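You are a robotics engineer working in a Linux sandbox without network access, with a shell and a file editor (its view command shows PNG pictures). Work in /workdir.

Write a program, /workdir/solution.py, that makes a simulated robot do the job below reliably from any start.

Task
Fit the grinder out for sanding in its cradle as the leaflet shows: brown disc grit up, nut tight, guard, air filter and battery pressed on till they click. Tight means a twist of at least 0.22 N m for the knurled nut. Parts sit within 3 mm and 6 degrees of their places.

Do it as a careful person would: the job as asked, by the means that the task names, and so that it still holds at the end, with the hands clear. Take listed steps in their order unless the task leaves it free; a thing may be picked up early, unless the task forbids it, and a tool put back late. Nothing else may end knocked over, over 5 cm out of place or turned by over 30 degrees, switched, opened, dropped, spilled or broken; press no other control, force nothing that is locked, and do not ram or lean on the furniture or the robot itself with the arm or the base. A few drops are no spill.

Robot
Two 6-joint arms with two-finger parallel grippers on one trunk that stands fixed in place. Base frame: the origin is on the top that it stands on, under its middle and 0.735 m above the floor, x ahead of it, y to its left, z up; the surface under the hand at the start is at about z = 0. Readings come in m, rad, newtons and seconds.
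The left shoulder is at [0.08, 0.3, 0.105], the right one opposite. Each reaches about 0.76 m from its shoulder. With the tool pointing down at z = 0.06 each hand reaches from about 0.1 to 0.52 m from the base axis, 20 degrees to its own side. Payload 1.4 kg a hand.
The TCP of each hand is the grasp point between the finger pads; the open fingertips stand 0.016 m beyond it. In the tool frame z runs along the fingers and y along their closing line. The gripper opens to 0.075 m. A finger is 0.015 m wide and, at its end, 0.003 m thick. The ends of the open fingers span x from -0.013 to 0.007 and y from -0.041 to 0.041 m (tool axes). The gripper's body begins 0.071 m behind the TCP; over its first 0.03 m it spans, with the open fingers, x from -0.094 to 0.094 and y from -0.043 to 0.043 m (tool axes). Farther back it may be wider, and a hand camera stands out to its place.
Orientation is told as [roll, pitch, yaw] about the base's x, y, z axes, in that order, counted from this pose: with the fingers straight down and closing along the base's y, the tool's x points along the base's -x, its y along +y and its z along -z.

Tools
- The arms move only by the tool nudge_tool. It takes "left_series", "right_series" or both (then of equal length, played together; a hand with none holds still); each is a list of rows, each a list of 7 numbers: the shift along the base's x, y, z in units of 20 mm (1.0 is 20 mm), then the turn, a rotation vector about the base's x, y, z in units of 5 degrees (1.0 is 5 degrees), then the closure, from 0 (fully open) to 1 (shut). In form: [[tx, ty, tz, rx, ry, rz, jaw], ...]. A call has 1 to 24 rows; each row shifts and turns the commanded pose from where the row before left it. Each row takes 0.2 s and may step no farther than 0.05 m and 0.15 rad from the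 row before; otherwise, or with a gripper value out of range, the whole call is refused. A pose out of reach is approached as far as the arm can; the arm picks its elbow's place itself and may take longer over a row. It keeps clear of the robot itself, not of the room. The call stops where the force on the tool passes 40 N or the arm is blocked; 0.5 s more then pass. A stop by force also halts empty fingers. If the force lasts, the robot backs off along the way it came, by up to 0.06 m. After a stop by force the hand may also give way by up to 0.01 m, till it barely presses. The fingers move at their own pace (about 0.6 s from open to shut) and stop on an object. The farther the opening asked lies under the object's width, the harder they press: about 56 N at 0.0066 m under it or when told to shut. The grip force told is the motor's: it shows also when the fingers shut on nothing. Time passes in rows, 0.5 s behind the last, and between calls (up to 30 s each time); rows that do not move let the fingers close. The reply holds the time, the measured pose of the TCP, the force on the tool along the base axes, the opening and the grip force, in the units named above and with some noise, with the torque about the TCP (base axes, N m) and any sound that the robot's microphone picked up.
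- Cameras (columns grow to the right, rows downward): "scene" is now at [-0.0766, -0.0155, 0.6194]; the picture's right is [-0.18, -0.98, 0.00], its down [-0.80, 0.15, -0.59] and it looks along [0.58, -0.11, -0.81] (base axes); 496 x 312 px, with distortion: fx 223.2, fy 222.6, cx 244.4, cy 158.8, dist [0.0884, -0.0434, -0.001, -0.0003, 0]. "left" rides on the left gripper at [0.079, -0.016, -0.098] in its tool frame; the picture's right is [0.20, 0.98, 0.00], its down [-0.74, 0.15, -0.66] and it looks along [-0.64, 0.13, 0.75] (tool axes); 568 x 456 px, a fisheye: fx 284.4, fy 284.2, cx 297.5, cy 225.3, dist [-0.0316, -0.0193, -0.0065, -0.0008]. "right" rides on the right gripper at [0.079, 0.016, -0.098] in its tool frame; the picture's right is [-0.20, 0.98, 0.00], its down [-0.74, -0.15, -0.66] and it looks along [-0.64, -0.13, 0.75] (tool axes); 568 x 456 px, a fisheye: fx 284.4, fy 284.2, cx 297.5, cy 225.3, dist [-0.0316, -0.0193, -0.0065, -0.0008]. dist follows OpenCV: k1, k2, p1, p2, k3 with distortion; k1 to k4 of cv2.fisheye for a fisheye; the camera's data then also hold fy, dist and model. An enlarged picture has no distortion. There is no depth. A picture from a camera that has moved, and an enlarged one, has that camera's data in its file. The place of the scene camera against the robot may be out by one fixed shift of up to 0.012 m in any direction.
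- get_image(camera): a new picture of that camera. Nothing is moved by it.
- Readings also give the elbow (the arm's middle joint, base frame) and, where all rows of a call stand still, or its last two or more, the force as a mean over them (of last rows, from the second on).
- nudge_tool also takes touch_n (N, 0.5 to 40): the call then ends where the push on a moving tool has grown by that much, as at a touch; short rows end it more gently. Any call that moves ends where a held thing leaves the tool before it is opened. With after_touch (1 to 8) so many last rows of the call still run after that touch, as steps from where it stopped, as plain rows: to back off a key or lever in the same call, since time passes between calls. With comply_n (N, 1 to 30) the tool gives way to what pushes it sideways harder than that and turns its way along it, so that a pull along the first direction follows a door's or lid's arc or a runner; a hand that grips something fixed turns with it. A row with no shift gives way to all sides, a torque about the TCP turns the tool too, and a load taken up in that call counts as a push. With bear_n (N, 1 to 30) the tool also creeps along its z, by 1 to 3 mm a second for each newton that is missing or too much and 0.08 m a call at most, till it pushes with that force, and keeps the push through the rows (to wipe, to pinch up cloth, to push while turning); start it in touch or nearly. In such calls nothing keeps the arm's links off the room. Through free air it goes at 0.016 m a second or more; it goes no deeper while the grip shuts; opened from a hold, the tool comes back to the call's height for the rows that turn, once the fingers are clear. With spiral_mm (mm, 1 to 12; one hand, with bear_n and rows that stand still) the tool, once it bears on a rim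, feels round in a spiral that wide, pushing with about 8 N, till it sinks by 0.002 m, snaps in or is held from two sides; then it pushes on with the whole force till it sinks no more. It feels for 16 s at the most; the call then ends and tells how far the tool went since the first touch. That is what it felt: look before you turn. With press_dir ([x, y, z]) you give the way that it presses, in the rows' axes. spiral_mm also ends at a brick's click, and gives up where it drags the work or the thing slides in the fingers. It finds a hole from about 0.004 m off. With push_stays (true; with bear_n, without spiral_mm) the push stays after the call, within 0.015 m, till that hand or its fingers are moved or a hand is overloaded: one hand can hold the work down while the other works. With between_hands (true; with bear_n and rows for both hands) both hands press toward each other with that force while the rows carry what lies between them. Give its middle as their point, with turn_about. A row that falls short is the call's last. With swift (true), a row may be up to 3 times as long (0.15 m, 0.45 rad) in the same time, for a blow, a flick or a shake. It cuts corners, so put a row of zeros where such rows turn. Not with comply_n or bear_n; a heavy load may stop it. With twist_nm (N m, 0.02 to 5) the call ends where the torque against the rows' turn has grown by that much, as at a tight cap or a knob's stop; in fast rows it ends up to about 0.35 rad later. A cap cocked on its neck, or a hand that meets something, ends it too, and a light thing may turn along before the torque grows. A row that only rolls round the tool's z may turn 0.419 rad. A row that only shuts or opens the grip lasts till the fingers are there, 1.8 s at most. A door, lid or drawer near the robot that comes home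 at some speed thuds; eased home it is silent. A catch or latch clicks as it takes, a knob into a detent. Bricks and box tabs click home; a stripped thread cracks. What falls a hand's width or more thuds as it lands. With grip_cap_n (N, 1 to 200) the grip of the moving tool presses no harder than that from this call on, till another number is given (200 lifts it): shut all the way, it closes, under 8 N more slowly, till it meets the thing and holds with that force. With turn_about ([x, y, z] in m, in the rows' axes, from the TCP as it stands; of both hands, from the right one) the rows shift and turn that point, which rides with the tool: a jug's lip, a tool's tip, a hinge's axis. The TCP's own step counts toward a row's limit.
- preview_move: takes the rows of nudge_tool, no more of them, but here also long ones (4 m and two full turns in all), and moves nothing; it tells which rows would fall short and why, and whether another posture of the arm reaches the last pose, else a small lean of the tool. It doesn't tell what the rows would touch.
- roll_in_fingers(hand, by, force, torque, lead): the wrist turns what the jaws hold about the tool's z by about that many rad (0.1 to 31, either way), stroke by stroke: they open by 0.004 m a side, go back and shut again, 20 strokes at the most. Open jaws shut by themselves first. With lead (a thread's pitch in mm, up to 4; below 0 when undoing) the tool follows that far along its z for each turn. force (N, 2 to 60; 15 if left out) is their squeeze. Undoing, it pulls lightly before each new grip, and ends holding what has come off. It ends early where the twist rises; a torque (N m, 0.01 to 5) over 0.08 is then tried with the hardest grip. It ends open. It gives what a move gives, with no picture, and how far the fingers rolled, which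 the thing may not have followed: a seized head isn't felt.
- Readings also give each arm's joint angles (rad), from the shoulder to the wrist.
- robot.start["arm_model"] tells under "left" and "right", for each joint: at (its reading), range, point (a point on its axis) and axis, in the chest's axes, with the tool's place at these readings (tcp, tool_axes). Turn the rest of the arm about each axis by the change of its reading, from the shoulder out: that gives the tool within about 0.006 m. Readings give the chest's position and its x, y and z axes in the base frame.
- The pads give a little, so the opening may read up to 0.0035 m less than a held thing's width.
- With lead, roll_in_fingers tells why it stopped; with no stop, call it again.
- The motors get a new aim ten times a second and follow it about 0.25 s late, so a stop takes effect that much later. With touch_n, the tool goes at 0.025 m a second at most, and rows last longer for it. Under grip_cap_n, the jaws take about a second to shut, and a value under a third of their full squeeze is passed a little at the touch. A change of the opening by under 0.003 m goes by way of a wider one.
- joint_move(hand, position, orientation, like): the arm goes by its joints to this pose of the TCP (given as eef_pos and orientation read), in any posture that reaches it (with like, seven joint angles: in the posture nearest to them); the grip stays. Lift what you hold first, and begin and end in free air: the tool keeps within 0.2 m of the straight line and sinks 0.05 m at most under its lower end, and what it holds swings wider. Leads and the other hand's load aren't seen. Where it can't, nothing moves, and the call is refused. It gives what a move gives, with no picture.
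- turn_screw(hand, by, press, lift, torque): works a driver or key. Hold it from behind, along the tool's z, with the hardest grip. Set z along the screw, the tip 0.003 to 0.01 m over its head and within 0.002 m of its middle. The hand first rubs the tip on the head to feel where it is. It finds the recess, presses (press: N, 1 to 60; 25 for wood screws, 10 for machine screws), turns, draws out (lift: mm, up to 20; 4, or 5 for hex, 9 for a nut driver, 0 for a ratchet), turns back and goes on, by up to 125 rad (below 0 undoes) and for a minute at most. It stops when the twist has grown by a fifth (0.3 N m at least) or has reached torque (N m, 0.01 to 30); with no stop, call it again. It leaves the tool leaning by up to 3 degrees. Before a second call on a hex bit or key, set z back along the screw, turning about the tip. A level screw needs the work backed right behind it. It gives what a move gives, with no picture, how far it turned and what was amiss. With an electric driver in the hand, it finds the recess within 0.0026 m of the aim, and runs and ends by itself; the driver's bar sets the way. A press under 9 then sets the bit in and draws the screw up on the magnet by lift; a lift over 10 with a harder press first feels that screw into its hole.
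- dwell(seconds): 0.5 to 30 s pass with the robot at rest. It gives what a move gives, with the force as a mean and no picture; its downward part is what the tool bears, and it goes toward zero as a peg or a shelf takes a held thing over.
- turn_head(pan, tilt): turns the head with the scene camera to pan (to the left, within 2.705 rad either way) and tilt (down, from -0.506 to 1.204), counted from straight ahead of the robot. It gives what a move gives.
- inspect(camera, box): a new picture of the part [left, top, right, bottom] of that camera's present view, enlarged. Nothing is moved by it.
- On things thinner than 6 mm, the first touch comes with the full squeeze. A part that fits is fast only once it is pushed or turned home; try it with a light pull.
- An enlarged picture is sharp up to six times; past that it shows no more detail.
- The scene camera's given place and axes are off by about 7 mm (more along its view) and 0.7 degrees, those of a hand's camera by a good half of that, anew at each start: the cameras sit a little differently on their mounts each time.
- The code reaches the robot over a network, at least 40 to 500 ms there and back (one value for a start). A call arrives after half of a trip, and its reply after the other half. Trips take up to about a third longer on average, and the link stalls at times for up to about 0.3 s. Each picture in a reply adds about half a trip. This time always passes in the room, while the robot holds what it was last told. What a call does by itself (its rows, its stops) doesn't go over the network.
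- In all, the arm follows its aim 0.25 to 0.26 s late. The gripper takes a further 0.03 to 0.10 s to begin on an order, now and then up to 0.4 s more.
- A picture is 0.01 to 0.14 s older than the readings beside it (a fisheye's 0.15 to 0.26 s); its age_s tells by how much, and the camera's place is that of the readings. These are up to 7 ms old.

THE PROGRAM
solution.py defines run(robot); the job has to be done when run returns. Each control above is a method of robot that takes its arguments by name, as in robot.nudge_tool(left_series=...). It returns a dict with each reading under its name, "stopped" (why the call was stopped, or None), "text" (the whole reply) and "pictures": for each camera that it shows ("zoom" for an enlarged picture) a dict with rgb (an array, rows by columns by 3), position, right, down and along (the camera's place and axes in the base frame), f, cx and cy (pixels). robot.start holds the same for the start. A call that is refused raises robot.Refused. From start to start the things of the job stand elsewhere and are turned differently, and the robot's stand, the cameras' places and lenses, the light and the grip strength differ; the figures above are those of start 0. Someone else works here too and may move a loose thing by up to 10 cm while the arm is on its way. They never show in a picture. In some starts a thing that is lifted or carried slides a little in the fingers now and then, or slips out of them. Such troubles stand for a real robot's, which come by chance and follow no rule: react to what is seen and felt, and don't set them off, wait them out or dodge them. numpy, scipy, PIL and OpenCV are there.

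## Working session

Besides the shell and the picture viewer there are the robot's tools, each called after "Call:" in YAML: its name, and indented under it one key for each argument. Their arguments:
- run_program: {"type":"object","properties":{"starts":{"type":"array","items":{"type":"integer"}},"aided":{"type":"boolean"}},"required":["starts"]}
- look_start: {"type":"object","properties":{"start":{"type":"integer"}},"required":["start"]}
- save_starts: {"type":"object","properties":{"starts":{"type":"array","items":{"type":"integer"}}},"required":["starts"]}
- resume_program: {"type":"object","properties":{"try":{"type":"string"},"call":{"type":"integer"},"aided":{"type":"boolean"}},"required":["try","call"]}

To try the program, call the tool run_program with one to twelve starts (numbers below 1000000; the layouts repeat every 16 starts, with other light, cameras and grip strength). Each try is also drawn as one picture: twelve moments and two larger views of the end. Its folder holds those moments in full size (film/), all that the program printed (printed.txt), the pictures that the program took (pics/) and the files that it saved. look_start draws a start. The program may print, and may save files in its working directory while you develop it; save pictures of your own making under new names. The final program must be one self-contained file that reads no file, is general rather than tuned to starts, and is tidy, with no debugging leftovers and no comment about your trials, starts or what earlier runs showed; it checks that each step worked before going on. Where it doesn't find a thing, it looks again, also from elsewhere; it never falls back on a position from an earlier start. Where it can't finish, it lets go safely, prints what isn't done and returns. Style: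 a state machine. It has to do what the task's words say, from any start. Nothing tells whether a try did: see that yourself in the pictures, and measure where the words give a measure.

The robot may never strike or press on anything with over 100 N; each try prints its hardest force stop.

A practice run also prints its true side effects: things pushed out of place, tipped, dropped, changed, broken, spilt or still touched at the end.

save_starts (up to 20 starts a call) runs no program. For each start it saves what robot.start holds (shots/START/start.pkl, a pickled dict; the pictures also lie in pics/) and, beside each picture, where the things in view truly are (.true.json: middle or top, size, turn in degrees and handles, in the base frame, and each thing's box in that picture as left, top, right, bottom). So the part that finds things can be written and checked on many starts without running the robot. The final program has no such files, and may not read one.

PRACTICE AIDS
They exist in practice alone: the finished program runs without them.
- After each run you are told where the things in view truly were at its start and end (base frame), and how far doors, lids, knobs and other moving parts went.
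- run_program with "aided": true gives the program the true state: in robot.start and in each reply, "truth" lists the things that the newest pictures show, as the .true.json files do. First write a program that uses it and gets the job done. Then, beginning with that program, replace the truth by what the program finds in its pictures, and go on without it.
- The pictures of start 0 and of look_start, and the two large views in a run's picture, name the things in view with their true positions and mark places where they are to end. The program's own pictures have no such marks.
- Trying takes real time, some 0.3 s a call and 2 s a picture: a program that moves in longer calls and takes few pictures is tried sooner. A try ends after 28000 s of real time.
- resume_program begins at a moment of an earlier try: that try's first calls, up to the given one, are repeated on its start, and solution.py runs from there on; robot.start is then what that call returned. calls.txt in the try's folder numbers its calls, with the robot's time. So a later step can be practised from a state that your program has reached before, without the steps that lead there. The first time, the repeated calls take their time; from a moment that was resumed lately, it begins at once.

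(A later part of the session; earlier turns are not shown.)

```bash
cd /workdir; cat src/00_geometry.py src/10_kinematics.py src/30_vision.py src/40_world.py
```

```text
"""Fits a cordless grinder out for sanding: guard, flange, pad, disc, nut, air filter, battery.

Edge models of the parts are laid on the camera pictures; a Kalman filter turns these fits into the poses of
the parts and the errors of arms and cameras. A state machine (class Job) fetches and fits one part after another.
"""
import copy
from contextlib import suppress
from dataclasses import dataclass, replace
from functools import lru_cache
from itertools import product

import cv2
import numpy as np
from scipy.spatial import ConvexHull
from scipy.spatial.transform import Rotation

# ---------------------------------------------------------------------------------------------------------------------
# Geometry. A pose is a 4 x 4 matrix, a twist a shift followed by a rotation vector.
# ---------------------------------------------------------------------------------------------------------------------

MM = 0.001
DEG = np.pi / 180
EX, EY, EZ = np.eye(3)
norm = np.linalg.norm


def unit(v):
    v = np.asarray(v, float)
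    return v / (norm(v, axis=-1, keepdims=True) + 1e-12)


def wrap(angle):
    return (angle + np.pi) % (2 * np.pi) - np.pi


def shift(x=0.0, y=0.0, z=0.0):
    T = np.eye(4)
    T[:3, 3] = x, y, z
    return T


def turn(axis, angle):
    """The turn about the x, y or z axis (0, 1, 2); an array of angles gives an array of poses."""
    i, j = (axis + 1) % 3, (axis + 2) % 3
    T = np.zeros(np.shape(angle) + (4, 4))
    T[..., 3, 3] = T[..., axis, axis] = 1
    T[..., i, i] = T[..., j, j] = np.cos(angle)
    T[..., j, i] = np.sin(angle)
    T[..., i, j] = -np.sin(angle)
    return T


def pose(position, rotation):
    T = shift(*position)
    T[:3, :3] = rotation
    return T


def inverse(T):
    return pose(-T[:3, :3].T @ T[:3, 3], T[:3, :3].T)


def carry(T, X):
    """The points X as moved by the pose, or by each of the poses, T."""
    return X @ np.swapaxes(T[..., :3, :3], -1, -2) + T[..., None, :3, 3]


def from_twist(x):
    return pose(x[:3], Rotation.from_rotvec(x[3:]).as_matrix())


def to_twist(T):
    return np.r_[T[:3, 3], Rotation.from_matrix(T[:3, :3]).as_rotvec()]


def adjoint(T):
    R = T[:3, :3]
    return np.block([[R, np.cross(T[:3, 3], R.T).T], [np.zeros((3, 3)), R]])


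def between(A, B, share):
    """The pose that lies this share of the straight way from A to B."""
    return A @ from_twist(share * to_twist(inverse(A) @ B))


def yaw_of(T):
    return np.arctan2(T[1, 0], T[0, 0])


def lean_of(T):
    return np.arccos(np.clip(T[2, 2], -1, 1))


def circle(count, first=0.0, last=360.0):
    """Level unit vectors, evenly spread between two angles in degrees."""
    a = (first + (np.arange(count) + 0.5) / count * (last - first)) * DEG
    return np.stack([np.cos(a), np.sin(a), 0 * a], 1)


# ---------------------------------------------------------------------------------------------------------------------
# The arms' kinematics
# ---------------------------------------------------------------------------------------------------------------------

SIDES = {"left": 1.0, "right": -1.0}
JOINT_LOW = np.array([-2.58309, -1.53589, 0.03491, -1.53589, 0.03491, -2.05949])
JOINT_HIGH = np.array([3.01942, 2.05949, 3.05433, 1.53589, 3.10669, 2.05949])
SHOULDER, UPPER_ARM, FOREARM, WRIST = 0.02, 0.264, (0.245, 0.06), 0.074
ROLL_TO_TOOL = shift(0.1663, 0, -0.044) @ turn(1, np.pi / 2)
FINGERS_DOWN = np.diag([-1.0, 1.0, -1.0, 1.0])
FULL_GAP = 0.075


def base_of(side):
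    return np.array([0.06, 0.3 * SIDES[side], 0.105])


def link_frames(side, q):
    """The frames of the six links and of the tool, for one set of joint angles or an array of sets."""
    s, q = SIDES[side], np.moveaxis(np.asarray(q), -1, 0)
    steps = (shift(*base_of(side)) @ turn(2, -s * q[0]), shift(x=SHOULDER) @ turn(1, q[1]),
             shift(z=UPPER_ARM) @ turn(1, q[2] - np.pi / 2), shift(x=FOREARM[0], z=FOREARM[1]) @ turn(1, q[3]),
             shift(x=WRIST) @ turn(2, s * (q[4] - np.pi / 2)), turn(0, -s * q[5]), ROLL_TO_TOOL)
    frames = [steps[0]]
    for step in steps[1:]:
        frames.append(frames[-1] @ step)
    return frames


def tool_pose(side, q):
    return link_frames(side, q)[-1]


def joint_twists(side, q):
    """Each joint's twist about the base frame's origin, as columns."""
    s = SIDES[side]
    columns = []
    for frame, axis in zip(link_frames(side, q), (-s * EZ, EY, EY, EY, s * EZ, -s * EX)):
        axis = frame[:3, :3] @ axis
        columns.append(np.r_[np.cross(frame[:3, 3], axis), axis])
    return np.array(columns).T


def joint_angles(side, T):
    """The joint angles for one tool pose or an array of them, elbow up; NaN where it is out of reach."""
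    s, F = SIDES[side], T @ inverse(ROLL_TO_TOOL)
    w = F[..., :3, 3] - base_of(side)
    swing = np.arctan2(w[..., 1], w[..., 0])
    G = turn(2, -swing) @ F
    bend = np.arcsin(np.clip(G[..., 1, 0], -1, 1))
    pitch = wrap(np.arctan2(-G[..., 2, 0], G[..., 0, 0]) - np.pi / 2) + np.pi / 2
    H = turn(2, -bend) @ turn(1, -pitch) @ G
    out = np.hypot(w[..., 0], w[..., 1]) - SHOULDER - WRIST * np.cos(pitch)
    up = w[..., 2] + WRIST * np.sin(pitch)
    forearm = np.hypot(*FOREARM)
    cosine = (out ** 2 + up ** 2 - UPPER_ARM ** 2 - forearm ** 2) / (2 * UPPER_ARM * forearm)
    elbow = np.arccos(np.where(np.abs(cosine) <= 1, cosine, np.nan))
    q2 = np.arctan2(out, up) - np.arctan2(forearm * np.sin(elbow), UPPER_ARM + forearm * np.cos(elbow))
    q3 = elbow + np.arctan2(FOREARM[1], FOREARM[0])
    return np.stack([-s * swing, q2, q3, pitch + np.pi / 2 - q2 - q3, s * bend + np.pi / 2,
                     -s * np.arctan2(H[..., 2, 1], H[..., 1, 1])], -1)


def joint_room(q):
    """How far the joints are from their limits and the arm from being stretched or folded; below zero if out of reach."""
    room = np.minimum(q - JOINT_LOW, JOINT_HIGH - q).min(-1)
    return np.nan_to_num(np.min([room, (q[..., 2] - 0.4) / 2, 3.02 - q[..., 2] - q[..., 3] / 2], 0), nan=-1.0)


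def pointing(heading, tilt, roll=0.0):
    """The tool's turn with its fingers tilted from straight down toward a heading."""
    return turn(2, heading) @ turn(1, -tilt) @ FINGERS_DOWN @ turn(2, roll)


def tool_reading(reply, side):
    turned = Rotation.from_euler("xyz", reply[side + "_orientation"]).as_matrix()
    return pose(reply[side + "_eef_pos"], turned) @ FINGERS_DOWN


# ---------------------------------------------------------------------------------------------------------------------
# Pictures, and fitting shapes to them
# ---------------------------------------------------------------------------------------------------------------------

# Middle and spread of each colour against the table's, in log(red / green), log(blue / green) and log(brightness).
COLOURS = {
    "dark": ((-0.14, 0.4, -0.95), (0.16, 0.3, 0.4)),
    "purple": ((-0.01, 0.73, -0.45), (0.12, 0.15, 0.45)),
    "grey": ((0.0, 0.21, -0.1), (0.22, 0.12, 0.45)),
    "gold": ((0.17, -0.85, -0.5), (0.14, 0.33, 0.5)),
    "orange": ((0.43, -0.38, -0.17), (0.12, 0.22, 0.45)),
    "red": ((1.0, 0.34, -0.1), (0.28, 0.18, 0.45)),
    "brown": ((0.2, 0.08, -0.09), (0.07, 0.09, 0.35)),
    "blue": ((-0.45, 0.61, 0.1), (0.14, 0.17, 0.45)),
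    "white": ((-0.17, 0.28, 0.5), (0.09, 0.11, 0.28)),
}


def camera_pose(data):
    axes = Rotation.from_matrix(np.array([data["right"], data["down"], data["along"]]).T)
    return pose(data["position"], axes.as_matrix())


class Picture:
    """A camera's picture and its lens. Points are given in the camera's frame."""

    def __init__(self, camera, data):
        self.camera, self.rgb, self.model, self.dist = camera, data["rgb"], data.get("model"), data.get("dist")
        self.focal, self.centre = np.array([data["f"], data.get("fy", data["f"])]), np.array([data["cx"], data["cy"]])
        self.size = np.array(self.rgb.shape[1::-1])
        self.log = np.log(cv2.GaussianBlur(self.rgb.astype(np.float32), (0, 0), 0.8) + 25)
        self.covered = np.ones(self.rgb.shape[:2], bool)
        self._directed = None

    @classmethod
    def joined(cls, tiles):
        """One picture out of enlarged ones from the same camera pose."""
        focal = np.mean([tile.focal[0] for tile in tiles])
        low = np.min([-tile.centre / tile.focal for tile in tiles], 0) * focal
        high = np.max([(tile.size - tile.centre) / tile.focal for tile in tiles], 0) * focal
        size = tuple((high - low).astype(int))
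        rgb, covered = np.zeros((*size[::-1], 3), np.uint8), np.zeros(size[::-1], bool)
        for tile in tiles:
            scale = focal / tile.focal
            warp = np.c_[np.diag(scale), -low - scale * tile.centre]
            inside = cv2.warpAffine(np.full(tile.rgb.shape[:2], 255, np.uint8), warp, size) == 255
            rgb[inside] = cv2.warpAffine(tile.rgb, warp, size, flags=cv2.INTER_CUBIC)[inside]
            covered |= inside
        whole = cls(tiles[0].camera, {"rgb": rgb, "f": focal, "cx": -low[0], "cy": -low[1]})
        whole.covered = cv2.erode(covered.astype(np.uint8), np.ones((7, 7))) > 0
        return whole

    def project(self, X):
        side, k = X[..., :2], self.dist
        if self.model == "fisheye":
            angle = np.minimum(np.arctan2(norm(side, axis=-1), X[..., 2]), 1.3)[..., None]
            side = unit(side) * angle * np.polyval([*k[3::-1], 1], angle ** 2)
        else:
            side = side / np.maximum(X[..., 2:], MM)
        if self.model == "radial":
            r2 = np.minimum((side ** 2).sum(-1, keepdims=True), 2.2)
            skew = np.array([k[3], k[2]])
            side = side * (np.polyval([k[4], k[1], k[0], 1], r2) + 2 * (side @ skew)[..., None]) + skew * r2
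        return side * self.focal + self.centre

    def value_at(self, layer, u):
        u = np.clip(u + 0.5, 0, self.size - 1).astype(int)
        return layer[..., u[..., 1], u[..., 0]]

    def shows(self, X):
        u = self.project(X)
        return ((u > 3) & (u < self.size - 4)).all(-1) & (unit(X)[..., 2] > 0.47) & self.value_at(self.covered, u)

    def edges_of(self, shape, T, hidden, most=2000):
        """The visible edge samples of a shape at pose T: pixels, pixel normals, and the pixels' rates by its twist."""
        eye = inverse(T)[:3, 3]
        X, normal, facing, outline = shape.contour(eye)
        k = np.flatnonzero(facing & self.shows(carry(T, X)))
        k = k[::len(k) // (2 * most) + 1]
        k = k[~shape.hides(eye, X[k] + 0.0004 * normal[k] * outline[k, None])]
        k = k[~hidden(carry(T, X[k]))]
        u = self.project(carry(T, X[k]))
        rate = np.stack([(self.project(carry(T, X[k] + 1e-5 * axis)) - u) / 1e-5 for axis in np.eye(3)], 2)
        along = unit(np.einsum("nij,nj->ni", rate, shape.direction[k]))
        return u, along[:, ::-1] * (-1, 1), np.concatenate([rate, np.cross(X[k, None], rate)], 2)

    def edge_layers(self, blur):
        """For eight directions, how much more edge there is near each pixel than in its surroundings."""
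        if self._directed is None:
            gx, gy = cv2.Sobel(self.log, cv2.CV_32F, 1, 0) / 4, cv2.Sobel(self.log, cv2.CV_32F, 0, 1) / 4
            xx, xy, yy = (5 * (a * b).mean(2) - 4 * a.mean(2) * b.mean(2) for a, b in ((gx, gx), (gx, gy), (gy, gy)))
            strength, angle = (xx + yy) / (xx + yy + 0.01), 0.5 * np.arctan2(2 * xy, xx - yy)
            self._directed = {0: [strength * np.cos(angle - k * np.pi / 8) ** 12 for k in range(8)]}
        if blur not in self._directed:
            layers = (np.sqrt(cv2.GaussianBlur(a, (0, 0), blur) * blur / 2 + 0.01) for a in self._directed[0])
            self._directed[blur] = np.array([a - 0.8 * cv2.blur(a, (int(6 * blur + 9),) * 2) for a in layers])
        return self._directed[blur]

    def edge_match(self, U, normals, blur):
        """How well each of the sets of edge pixels U lies on edges of the right direction."""
        direction = np.round(np.arctan2(normals[:, 1], normals[:, 0]) / np.pi * 8).astype(int) % 8
        U = np.clip(U + 0.5, 0, self.size - 1).astype(int)
        return self.edge_layers(blur)[direction, U[..., 1], U[..., 0]].mean(-1)

    def edges_across(self, u, normals, reach):
        """The offsets and weights of the four strongest edges along each normal."""
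        steps, along = np.arange(-reach - 2, reach + 3)[:, None], normals[:, None, ::-1] * (-1, 1)
        grids = [(u[:, None] + steps * normals[:, None] + k * along).astype(np.float32) for k in range(-2, 3)]
        profile = np.mean([cv2.remap(self.log, grid, None, cv2.INTER_LINEAR, borderMode=cv2.BORDER_REPLICATE)
                           for grid in grids], 0)
        slope = profile[:, 2:] - profile[:, :-2]
        strength = np.sqrt((slope ** 2).mean(2) + 4 * slope.var(2))
        before, here, after = strength[:, :-2], strength[:, 1:-1], strength[:, 2:]
        peaks = np.where((here >= before) & (here > after), here, 0)
        best = np.arange(len(u))[:, None], np.argsort(-peaks, 1)[:, :4]
        fine = 0.5 * (before - after)[best] / np.minimum((before - 2 * here + after)[best], -1e-9)
        peaks = peaks[best]
        weights = peaks ** 2 / (peaks ** 2 + 0.06 ** 2) * np.sqrt(peaks / (peaks[:, :1] + 1e-9))
        return best[1] - reach + np.clip(fine, -1, 1), weights

    def tints(self):
        log = np.log(cv2.GaussianBlur(self.rgb.astype(np.float32), (0, 0), 1.0) + 8)
        return np.dstack([log[..., 0] - log[..., 1], log[..., 2] - log[..., 1], log.mean(2)])

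    def colour_layers(self, table):
        """For each colour, how well each pixel has it; the points given lie on the bare table."""
        tints = self.tints()
        tints -= np.median(self.value_at(np.moveaxis(tints, 2, 0), self.project(table)), 1)
        return {name: np.exp(-0.125 * (((tints - np.float32(middle)) / np.float32(spread)) ** 2).sum(2) ** 2)
                for name, (middle, spread) in COLOURS.items()}


def pixel_spread(rates, covariance):
    return np.sqrt(np.einsum("nai,ij,naj->n", rates, covariance, rates).mean() / 2)


def rough_fit(picture, u, normals, rates, covariance):
    """Cross-entropy search for the twist that lays the edges best on the picture."""
    random = np.random.default_rng(0)
    some = random.permutation(len(u))[:300]
    u, normals, rates = u[some], normals[some], rates[some]
    prior, mean = np.linalg.inv(covariance), np.zeros(6)
    for count in (2000, 600, 600, 600, 600):
        blur = min((1.5, 2.5, 4.0, 7.0), key=lambda b: abs(b - pixel_spread(rates, covariance) / 4))
        twists = np.vstack([mean, random.multivariate_normal(mean, covariance, count, method="eigh")])
        scores = picture.edge_match(u + np.einsum("nai,ki->kna", rates, twists), normals, blur)
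        best = twists[np.argsort(0.002 * (twists @ prior * twists).sum(1) - scores)[:30]]
        mean, covariance = best[:8].mean(0), np.cov(best.T) + 0.15 * covariance
    return best[0]


@dataclass
class Fit:
    """What a picture tells about a twist, in information form; quality is the share of the edges that were found."""
    quality: float = 0.0
    count: int = 0
    information: np.ndarray = None
    pull: np.ndarray = None


def fit_edges(picture, shape, T, covariance, hidden):
    """Fits the shape, expected at pose T in the camera's frame with this covariance of its twist."""
    twist, prior, fit = np.zeros(6), np.linalg.inv(covariance), Fit()
    u, normals, rates = picture.edges_of(shape, T, hidden)
    if len(u) < 15:
        return fit
    if pixel_spread(rates, covariance) > 2.0:
        twist = rough_fit(picture, u, normals, rates, covariance)
    for widening in (4.0, 2.0, 1.0):
        u, normals, rates = picture.edges_of(shape, T @ from_twist(twist), hidden)
        if len(u) < 15:
            return Fit()
        per_mm = norm(rates[:, :, :3], axis=(1, 2)) * MM / np.sqrt(2)
        blur, error = np.maximum(0.7, 0.17 * per_mm), np.hypot(0.35, 0.22 * per_mm)
        offsets, weights = picture.edges_across(u, normals, int(2 * widening * np.median(blur)) + 2)
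        J = np.einsum("na,nai->ni", normals, rates)
        offsets = offsets + (J @ twist)[:, None]
        for narrowing in (1.4, 1.2, 1.0, 1.0):
            likely = weights * np.exp(-0.5 * ((offsets - (J @ twist)[:, None]).T / (blur * widening * narrowing)).T ** 2)
            found = likely.sum(1) / (likely.sum(1) + 0.15)
            target = (likely * offsets).sum(1) / (likely.sum(1) + 1e-12)
            # Neighbouring samples share their errors, so a whole fit counts only as a few independent ones.
            weight = found / error ** 2 * min(0.3, (40 if widening > 1 else 16) / (found.sum() + 1e-9))
            fit = Fit(found.mean(), len(u), J.T @ (J * weight[:, None]), J.T @ (weight * target))
            twist = np.linalg.solve(prior + fit.information, fit.pull)
    return fit


# ---------------------------------------------------------------------------------------------------------------------
# What is known about the room: a Kalman filter over the things' poses and the errors of the arms and cameras
# ---------------------------------------------------------------------------------------------------------------------

JOINT_OFFSET = np.array([12, 12, 12, 25, 30, 40]) * 1e-3
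JOINT_SLACK = np.array([3.0, 2.0, 2.0, 3.5, 3.5, 3.5]) * 1e-3
FAIR_FIT, GOOD_FIT, SURE_FIT = 0.42, 0.55, 0.74


def spread(shifts, turns):
    """The covariance of a twist, from its deviations in mm and in degrees."""
    return np.diag(np.r_[np.broadcast_to(shifts, 3) * MM, np.broadcast_to(turns, 3) * DEG] ** 2)


class World:
    """Each unknown is a pose against its parent, or a set of six joint errors. The hands are frames too."""

    def __init__(self):
        self.value, self.parent, self.slot, self.shapes = {}, {}, {}, {}
        self.covariance = np.zeros((0, 0))
        self.joints, self.gap = {}, {}
        for side in SIDES:
            self.put(side + " offset", np.zeros(6), np.diag(JOINT_OFFSET ** 2))
            self.put(side + " slack", np.zeros(6), np.diag(JOINT_SLACK ** 2))

    def copy(self):
        twin = copy.copy(self)
        twin.__dict__ = {name: value.copy() for name, value in vars(self).items()}
        return twin

    def put(self, name, value, covariance, parent=None):
        if name not in self.slot:
            self.slot[name] = slice(len(self.covariance), len(self.covariance) + 6)
            self.covariance = np.pad(self.covariance, (0, 6))
        k = self.slot[name]
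        self.value[name], self.parent[name] = value, parent
        self.covariance[k, :] = self.covariance[:, k] = 0
        self.covariance[k, k] = covariance

    def add(self, name, shape, T, covariance, parent=None):
        self.put(name, T, covariance, parent)
        self.shapes[name] = shape

    def put_seen(self, camera, name, shape, T):
        """Adds a thing that lies at rest where the camera shows it; its place shares the camera's error."""
        self.add(name, shape, inverse(self.eye(camera)) @ T, spread((8, 8, 20), 5), camera + " camera")
        self.attach(name, None)
        self.rest(name, T)

    def rest(self, name, T):
        """Takes in that the thing has the height and the lean of pose T."""
        now, H = self.relative(name, None)
        H = np.kron(np.eye(2), now[:3, :3]) @ H
        flat = np.diag(np.r_[0, 0, 1 / (0.2 * MM), 1 / (0.15 * DEG), 1 / (0.15 * DEG), 0] ** 2)
        lean = np.cross(now[:3, :3] @ T[2, :3], EZ)
        self.update(H, flat, flat @ np.r_[T[:3, 3] - now[:3, 3], lean])

    def forget(self, name):
        self.shapes.pop(name, None)

    def loosen(self, name, covariance):
        self.covariance[self.slot[name], self.slot[name]] += covariance

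    def read_arm(self, side, joints, gap):
        """Takes new readings; the slack in the joints is drawn anew the farther they have gone."""
        moved = np.abs(joints - self.joints.get(side, joints))
        keep, k = np.exp(-moved.sum() / 1.5 - np.minimum(moved, 0.01) * 20), self.slot[side + " slack"]
        self.value[side + " slack"] = self.value[side + " slack"] * keep
        self.covariance[k, :] *= keep[:, None]
        self.covariance[:, k] *= keep
        self.covariance[k, k] += np.diag((1 - keep ** 2) * JOINT_SLACK ** 2)
        self.joints[side], self.gap[side] = joints, gap

    def joint_error(self, side):
        return self.value[side + " offset"] + self.value[side + " slack"]

    def true_joints(self, side):
        return self.joints[side] + self.joint_error(side)

    def frame(self, name):
        """A frame's pose, and the rates of its twist about the base frame's origin by all unknowns."""
        J = np.zeros((6, len(self.covariance)))
        if name is None:
            return np.eye(4), J
        if name in SIDES:
            q = self.true_joints(name)
            J[:, self.slot[name + " offset"]] = J[:, self.slot[name + " slack"]] = joint_twists(name, q)
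            return tool_pose(name, q), J
        T, J = self.frame(self.parent[name])
        T = T @ self.value[name]
        J[:, self.slot[name]] = adjoint(T)
        return T, J

    def pose(self, name):
        return self.frame(name)[0]

    def relative(self, name, base):
        """The pose of one frame in another, and the rates of its own twist."""
        (T, J), (B, K) = self.frame(name), self.frame(base)
        return inverse(B) @ T, adjoint(inverse(T)) @ (J - K)

    def attach(self, name, parent):
        """From now on the thing moves with this parent."""
        T, H = self.relative(name, parent)
        change = np.eye(len(self.covariance))
        change[self.slot[name]] = H
        self.value[name], self.parent[name], self.covariance = T, parent, change @ self.covariance @ change.T

    def update(self, H, information, pull):
        gain = self.covariance @ H.T @ np.linalg.inv(np.eye(6) + information @ H @ self.covariance @ H.T)
        step = gain @ pull
        self.covariance -= gain @ information @ H @ self.covariance
        self.covariance = (self.covariance + self.covariance.T) / 2
        for name, k in self.slot.items():
            value = self.value[name]
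            self.value[name] = value + step[k] if value.ndim == 1 else value @ from_twist(step[k])

    def shape(self, name):
        return hand_shape(round(self.gap[name] / MM * 5) / 5) if name in SIDES else self.shapes[name]

    def hider(self, view, but=(), own=None):
        """A test for points in the frame of a camera at pose view: which are hidden by the things or the robot."""
        frames = [(self.shape(name), inverse(self.pose(name)) @ view)
                  for name in (*SIDES, *self.shapes) if name not in but]
        balls = [arm_balls(side, self.true_joints(side)) for side in SIDES if side != own]
        for side in SIDES.keys() - {own}:
            camera = hand_balls(side, 0)[-8:]
            balls.append(np.c_[carry(self.pose(side), camera[:, :3]), camera[:, 3]])
        balls = np.vstack(balls)
        centres, radii = carry(inverse(view), balls[:, :3]), balls[:, 3]

        def hidden(X):
            along = unit(X) @ centres.T
            crossed = ((centres ** 2).sum(1) - along ** 2 < radii ** 2) & (along > 0) & (along < norm(X, axis=1)[:, None])
            result = crossed.any(1)
            for shape, T in frames:
                result[~result] = shape.hides(T[:3, 3], carry(T, X[~result]))
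            return result

        return hidden

    def eye(self, camera):
        return self.pose(camera + " camera")

    def fit(self, picture, name):
        T, H = self.relative(name, picture.camera + " camera")
        hidden = self.hider(self.eye(picture.camera), (name,), picture.camera)
        return fit_edges(picture, self.shape(name), T, H @ self.covariance @ H.T + spread(0.05, 0.02), hidden), H

    def observe(self, picture, name, needed=FAIR_FIT):
        """Fits one thing, or a hand's fingers, to the picture and learns from that if the fit is good enough."""
        fit, H = self.fit(picture, name)
        if fit.quality >= needed:
            self.update(H, fit.information, fit.pull)
        return fit

    def track(self, picture, name, upsets, needed=FAIR_FIT):
        """Like observe, for a thing that may have been shifted; upsets are covariances, from the least on."""
        fits = []
        for upset in upsets:
            twin = self.copy()
            twin.loosen(name, upset)
            fits.append(twin.fit(picture, name))
            if fits[0][0].quality > SURE_FIT:
                break
        best = max(fit.quality for fit, _ in fits)
        (fit, H), upset = next(pair for pair in zip(fits, upsets) if pair[0][0].quality >= best - 0.04)
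        if fit.quality >= needed:
            self.loosen(name, upset)
            self.update(H, fit.information, fit.pull)
        return fit
```

```bash
cd /workdir; cat src/50_planner.py src/60_arms.py
```

```text
# ---------------------------------------------------------------------------------------------------------------------
# Clearance and routes. Joint angles here are the true ones.
# ---------------------------------------------------------------------------------------------------------------------

PARK = np.array([-0.5, -0.1, 1.1, 1.2, np.pi / 2, 0.0])
JOINT_REACH = np.array([0.5, 0.5, 0.45, 0.25, 0.2, 0.12])
ROUTE_CLEARANCE, AMPLE_CLEARANCE = 0.025, 0.018
CRUISING_HEIGHT = 0.14
FINGER_WEIGHT = 2.5
LEAST_ROOM, AMPLE_ROOM = 0.07, 0.2


def bounds_shape():
    """The far end and the sides of the bench, which the arms keep out of."""
    s = Shape()
    s.block((615, -900, 0), (900, 900, 200))
    s.block((730, -900, 0), (900, 900, 900))
    for side in (-1, 1):
        s.block((-300, side * 790, 0), (900, side * 900, 900))
    return s.finish()


FIXTURES = [(pillar_shape(62, 700), np.eye(4)), (bounds_shape(), np.eye(4)),
            *((arm_foot_shape(), shift(*base_of(side)[:2])) for side in SIDES)]


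def other(side):
    return "left" if side == "right" else "right"


def dense(points, step=0.008):
    """The joint path through these points, cut so fine that no part of the arm goes much more than a step."""
    path = [points[0]]
        count = max(1, int(np.ceil(norm((b - a) * JOINT_REACH) / step)))
        path += list(np.linspace(a, b, count + 1)[1:])


def near_as_can(side, T):
    """The joint angles for a tool pose, drawn in where it is too far and tilted outward where it is too high."""
    outward, steps = unit((T[:3, 3] - base_of(side)) * (1, 1, 0)), np.array(sorted(lattice(range(20), range(16)), key=sum))
    poses = np.tile(T, (len(steps), 1, 1))
    poses[:, :3, 3] -= 0.006 * steps[:, :1] * outward
    poses[:, :3, :3] = Rotation.from_rotvec(3 * DEG * steps[:, 1:] * np.cross(outward, EZ)).as_matrix() @ T[:3, :3]
    Q, low, high = joint_angles(side, poses), JOINT_LOW + LEAST_ROOM + 0.02, JOINT_HIGH - LEAST_ROOM - 0.02
    return np.clip(Q[np.argmax((Q[:, 2] > 0.56) & (Q[:, 3] < high[3]))], low, high)


def ball_gaps(centres, radii, balls):
    return (norm(centres[:, :, None] - balls[..., None, :, :3], axis=-1) - radii[:, None] - balls[..., None, :, 3]).min((1, 2))


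class Planner:
    def __init__(self, world):
        self.world = world

    def obstacles(self, but=()):
        """The things that do not ride in a hand."""
        world = self.world
        return FIXTURES + [(shape, world.pose(name)) for name, shape in world.shapes.items()
                           if name not in but and world.parent[name] not in SIDES]

    def load(self, side):
        """The points of what this hand holds, in the tool frame."""
        held = [carry(self.world.value[name], shape.skin) for name, shape in self.world.shapes.items()
                if self.world.parent[name] == side]
        return np.vstack(held) if held else None

    @staticmethod
    def distance(X, radii, obstacles, close=False):
        """The least distance of each set of balls. In close work, that of the fingers counts several times."""
        fine = close & (radii == 0)
        distance = X[..., 2] + 0.01 * fine
        for shape, T in obstacles:
            near = norm(X - carry(T, shape.middle[None]), axis=-1) < shape.reach + radii + ROUTE_CLEARANCE
            matters = np.broadcast_to(radii + ROUTE_CLEARANCE, near.shape)[near]
            distance[near] = np.minimum(distance[near], shape.distance(carry(inverse(T), X[near]), matters))
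        return ((distance - radii) * np.where(fine, FINGER_WEIGHT, 1)).min(-1)

    @staticmethod
    def edge_distance(tools, gap, obstacles, wanted):
        """The hand's distance from the things' edges, which may be thin enough to pass between its points."""
        distance, tools = np.ones(len(tools)), tools[wanted]
        edges = np.vstack([carry(T, shape.P) for shape, T in obstacles])
        edges = edges[norm(edges[:, None] - tools[::20, :3, 3], axis=2).min(1, initial=1) < 0.14]
        X = (edges - tools[:, None, :3, 3]) @ tools[:, :3, :3]
        distance[wanted] = hand_shape(round(gap / MM)).distance(X, AMPLE_CLEARANCE / FINGER_WEIGHT).min(1, initial=1)
        return distance

    def clearance(self, side, Q, gap, obstacles, load=None, close=False):
        """For each set of joint angles, the arm's least distance from everything; -1 where it is out of reach.
        The other arm is taken to be parked."""
        result = np.full(len(Q), -1.0)
        reached = np.flatnonzero(joint_room(Q) > LEAST_ROOM)
        hand = hand_balls(side, round(gap / MM))
        far_hand = np.r_[carry(tool_pose(other(side), PARK), np.array([[0, 0, -0.07]]))[0], 0.12]
        far_arm = np.vstack([arm_balls(other(side), PARK), far_hand])
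        for part in np.split(reached, range(300, len(reached), 300)) if len(reached) else ():
            frames = link_frames(side, Q[part])
            groups = {link: carry(frames[link], balls[:, :3]) for link, balls in {**LINK_BALLS, 6: hand}.items()}
            X = np.concatenate([groups[link] for link in (2, 3, 4, 6)], 1)
            radii = np.concatenate([LINK_BALLS[2], LINK_BALLS[3], LINK_BALLS[4], hand])[:, 3]
            least = np.minimum(self.distance(X, radii, obstacles, close), ball_gaps(X[:, ::2], radii[::2], far_arm))
            own = np.concatenate([np.insert(groups[link], 3, LINK_BALLS[link][:, 3], 2) for link in (1, 2)], 1)
            least = np.minimum(least, ball_gaps(groups[6][:, ::-7], hand[::-7, 3], own) + 0.012)
            if close:
                least = np.minimum(least, FINGER_WEIGHT * self.edge_distance(frames[6], gap, obstacles, least > 0))
            if load is not None:
                least = np.minimum(least, self.distance(carry(frames[6], load), np.zeros(len(load)), obstacles, close))
            result[part] = np.minimum(least, ROUTE_CLEARANCE)
        return result

    def ease(self, side, tools, gaps, obstacles):
        """For each row of tool poses, from 0 (cannot be passed through) to 1 (with room to spare everywhere)."""
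        Q = joint_angles(side, tools)
        gaps = np.broadcast_to(gaps, Q.shape[:2])
        ease = np.clip((joint_room(Q).min(1) - LEAST_ROOM) / AMPLE_ROOM, 0, 1)
        for k, gap in product(range(Q.shape[1]), np.unique(gaps)):
            rows = (ease > 0) & (gaps[:, k] == gap)
            clearance = self.clearance(side, Q[rows, k], gap, obstacles, close=True)
            ease[rows] = np.clip(clearance / AMPLE_CLEARANCE, 0, ease[rows])
        return ease

    def route(self, side, goal, gap):
        """The points of a clear joint path to the goal, or None."""
        if joint_room(goal) <= LEAST_ROOM:
            return None
        start, obstacles, load = self.world.true_joints(side), self.obstacles(), self.load(side)
        start = np.clip(start, JOINT_LOW + LEAST_ROOM + 0.01, JOINT_HIGH - LEAST_ROOM - 0.01)
        ends = np.array([start, goal])
        at_ends = self.clearance(side, ends, gap, obstacles, load)

        def is_clear(points, share):
            path = dense(points, 0.012)
            tips = tool_pose(side, path)[:, :3, 3]
            funnels = tips[[0, -1], 2] + 1.5 * norm(tips[:, None, :2] - tips[[0, -1], :2], axis=2) - 0.015
            if (tips[:, 2] < np.minimum(funnels.min(1), CRUISING_HEIGHT)).any():
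                return False
            from_ends = norm((path[:, None] - ends) * JOINT_REACH, axis=2)
            needed = np.minimum((at_ends + 0.15 * from_ends).min(1), ROUTE_CLEARANCE - 0.002)
            needed -= 0.0015 + (1 - share) * np.abs(needed)
            return all((self.clearance(side, path[k::4], gap, obstacles, load) >= needed[k::4]).all() for k in (2, 0, 1, 3))

        def raised(q, by):
            upright = near_as_can(side, shift(z=by) @ tool_pose(side, q))
            return upright if joint_room(upright) > LEAST_ROOM else q - 2.2 * by * np.eye(6)[1]

        def length(points):
            return norm(np.diff(points, axis=0) * JOINT_REACH, axis=1).sum()

        ups, downs = ([raised(q, by) for by in (0.0, 0.03, 0.06, 0.1, 0.15, 0.2)] for q in ends)
        ways = [[start, up, down, goal] for up, down in product(ups, downs)]
        ways += [[start, up, np.r_[start[0], PARK[1:]], np.r_[goal[0], PARK[1:]], down, goal]
                 for up, down in product(ups[:4], downs[:4])]
        ways += [[start, ups[1], (start + goal + PARK) / 3 + detour, downs[1], goal]
                 for detour in np.random.default_rng(0).normal(0, 0.4, (40, 6))]
        ways = sorted(product(map(np.array, ways), (1, 0.6)), key=lambda way: length(way[0]) - 0.6 * way[1])
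        return next((way for way, share in ways if is_clear(way, share)), None)


# ---------------------------------------------------------------------------------------------------------------------
# Moving the arms
# ---------------------------------------------------------------------------------------------------------------------

STIFFNESS = np.array([60, 60, 60, 30, 8, 8])
LEAST_MOTION = np.array([8, 10, 12, 16, 16, 20]) * 1e-3
SWINGING, BRISK, STEADY, SLOW = 0.045, 0.035, 0.012, 0.004


class Setback(Exception):
    """A step did not go as planned."""


def friction(q):
    """By how much each joint trails its aim as it goes; the shoulder does so the more, the more it bears."""
    return np.array([7, max(9, 16 + 19 * np.sin(q[1])), 17.5, 17.5, 14.5, 13.5]) * 1e-3


def yielding(side, q, point):
    """By how much the joints' aims have to lead for each newton that is to push down through a point."""
    return -np.r_[EZ, np.cross(point, EZ)] @ joint_twists(side, q) / STIFFNESS


class Arms:
    """Each joint trails its aim by its friction, against its way of going, and by a sag that is measured on the go."""

    def __init__(self, robot, world):
        self.robot, self.world = robot, world
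        self.read(robot.start)
        self.aim = {side: tool_reading(robot.start, side) for side in SIDES}
        self.opening = dict(world.gap)
        self.going = {side: np.zeros(6) for side in SIDES}
        self.sag = {side: np.zeros(6) for side in SIDES}
        self.clicks, self.strayed = 0, set()

    def read(self, reply):
        self.reply = reply
        for side in SIDES:
            self.world.read_arm(side, joint_angles(side, tool_reading(reply, side)), reply[side + "_finger_gap"])

    def row(self, side, aim, opening):
        turned = Rotation.from_matrix(aim[:3, :3] @ self.aim[side][:3, :3].T).as_rotvec()
        moved, self.aim[side] = aim[:3, 3] - self.aim[side][:3, 3], aim
        self.opening[side] = opening
        return [*map(float, moved / 0.02), *map(float, turned / (5 * DEG)), float(np.clip(1 - opening / FULL_GAP, 0, 1))]

    def play(self, side, aims, openings=None, **options):
        """Sends the aims as rows; tells why the call was stopped, if it was."""
        openings = np.broadcast_to(self.opening[side] if openings is None else openings, len(aims))
        for first in range(0, len(aims), 24):
            before, rows = self.aim[side], [self.row(side, *pair) for pair in list(zip(aims, openings))[first:first + 24]]
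            try:
                self.read(self.robot.nudge_tool(**{side + "_series": rows}, **options))
            except self.robot.Refused as refusal:
                self.aim[side] = before
                raise Setback(f"a move was refused ({refusal})") from refusal
            self.clicks += any(sound in self.reply["text"] for sound in ("click", "snap"))
            if self.reply["stopped"] or "out of reach" in self.reply["text"]:
                self.aim[side], self.going[side] = tool_reading(self.reply, side), np.zeros(6)
                self.strayed.add(side)
            if self.reply["stopped"]:
                return self.reply["stopped"]
        return None

    def aims_for(self, side, points, pace, push=0.0):
        """Aims that lead the arm along a true joint path, easing in and out, while the tool pushes down."""
        path = dense(np.asarray(points), 0.002) - self.world.joint_error(side)
        tools = tool_pose(side, path)
        turned = Rotation.from_matrix(tools[1:, :3, :3] @ np.swapaxes(tools[:-1, :3, :3], 1, 2)).magnitude()
        rows = np.maximum(norm(np.diff(path, axis=0) * JOINT_REACH, axis=1) / pace, turned / min(3 * pace + 0.005, 0.135))
        rows = np.r_[0, np.cumsum(np.maximum(rows, norm(np.diff(tools[:, :3, 3], axis=0), axis=1) / pace))]
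        count = int(np.ceil(rows[-1])) + 2
        speeds = np.minimum(1, np.minimum((np.arange(count) + 1) / 2, (count - np.arange(count)) / 3))
        marks = np.cumsum(speeds) / speeds.sum() * rows[-1]
        aims, turning_point = [], path[0]
        for q in np.array([np.interp(marks, rows, joint) for joint in path.T]).T:
            moves = np.abs(q - turning_point) > 0.0015
            self.going[side] = np.where(moves, np.sign(q - turning_point), self.going[side])
            turning_point = np.where(moves, q, turning_point)
            lead = self.sag[side] + friction(q) * self.going[side] + push * yielding(side, q, tool_pose(side, q)[:3, 3])
            aim = tool_pose(side, np.clip(q + lead, JOINT_LOW + 0.01, JOINT_HIGH - 0.01))
            last = aims[-1] if aims else self.aim[side]
            step = to_twist(inverse(last) @ aim)
            parts = int(max(norm(step[:3]) / 0.047, norm(step[3:]) / 0.143)) + 1
            aims += [between(last, aim, (k + 1) / parts) for k in range(parts)]
        return aims

    def measure_sag(self, side, moved=True):
        q = self.world.joints[side]
        sag = joint_angles(side, self.aim[side]) - q - friction(q) * self.going[side]
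        self.sag[side] = np.where(moved & np.isfinite(sag) & (self.going[side] != 0), sag, self.sag[side])

    def follow(self, side, points, pace=BRISK, opening=None, free=True, push=0.0, **options):
        """Follows a true joint path from where the arm is. After a free move the sag is measured anew."""
        if not np.isfinite(points).all():
            raise Setback("a pose is out of reach")
        before = self.world.joints[side]
        aims = self.aims_for(side, [self.world.true_joints(side), *points], pace, push)
        stopped = self.play(side, aims, opening, **options)
        if free and not stopped:
            went = np.abs(np.diff([before, *(np.array(points) - self.world.joint_error(side))], axis=0)).max(0)
            self.measure_sag(side, went > 0.6 * LEAST_MOTION)
        return stopped

    def straight(self, side, start, goal):
        """The true joint path along the straight way between two tool poses."""
        step = to_twist(inverse(start) @ goal)
        count = int(max(norm(step[:3]) / 0.01, norm(step[3:]) / 0.05)) + 1
        return joint_angles(side, np.array([between(start, goal, (k + 1) / count) for k in range(count)]))

    def glide(self, side, goal, pace=STEADY, **options):
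        return self.follow(side, self.straight(side, self.world.pose(side), goal), pace, **options)

    def run_up(self, side, goal, way):
        """The joint angles from which every joint has a definite way to go as the tool comes along this vector."""
        end = joint_angles(side, goal)
        motion = end - joint_angles(side, shift(*-way) @ goal)
        direction = np.where(np.abs(motion) > 0.002, np.sign(motion), np.where(self.going[side] < 0, -1, 1))
        return end - direction * np.maximum(np.abs(motion), LEAST_MOTION)

    def settle(self, side, goal, way=-0.008 * EZ):
        """Comes to a pose exactly. Friction bars small corrections, so it backs off and comes in again."""
        start, end = self.run_up(side, goal, way), joint_angles(side, goal)
        before = self.world.true_joints(side)
        aims = self.aims_for(side, [before, start], STEADY) + self.aims_for(side, [start, end], SLOW)
        if self.play(side, aims):
            raise Setback("the hand was stopped")
        self.measure_sag(side)

    def home_in(self, side, goal, way=-0.008 * EZ):
        for tolerance in (0.002, 0.002, 0.0045):
            self.settle(side, goal, way)
            if norm((self.world.pose(side) - goal)[:3, 3]) < tolerance:
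                return
        raise Setback("the hand does not get to its place")

    def renew_aim(self, side):
        """A stop leaves the robot with an aim that is not known exactly; in free air, this gives it a known one."""
        if side in self.strayed:
            aim = self.aim[side] = tool_reading(self.reply, side)
            with suppress(self.robot.Refused):
                self.read(self.robot.joint_move(hand=side, position=list(map(float, aim[:3, 3])), like=list(self.reply[side + "_joint angles"]),
                                                orientation=list(self.reply[side + "_orientation"])))
                self.going[side] = np.zeros(6)
                self.strayed.remove(side)

    def bear(self, side, aim, point, forces):
        """From an aim on, pushes down through a point with one of the forces in each row."""
        leads = np.outer(forces, yielding(side, self.world.true_joints(side), point))
        return self.play(side, tool_pose(side, joint_angles(side, aim) + leads))

    def jaws(self, side, opening, **options):
        return self.play(side, [self.aim[side]], opening, **options)
```

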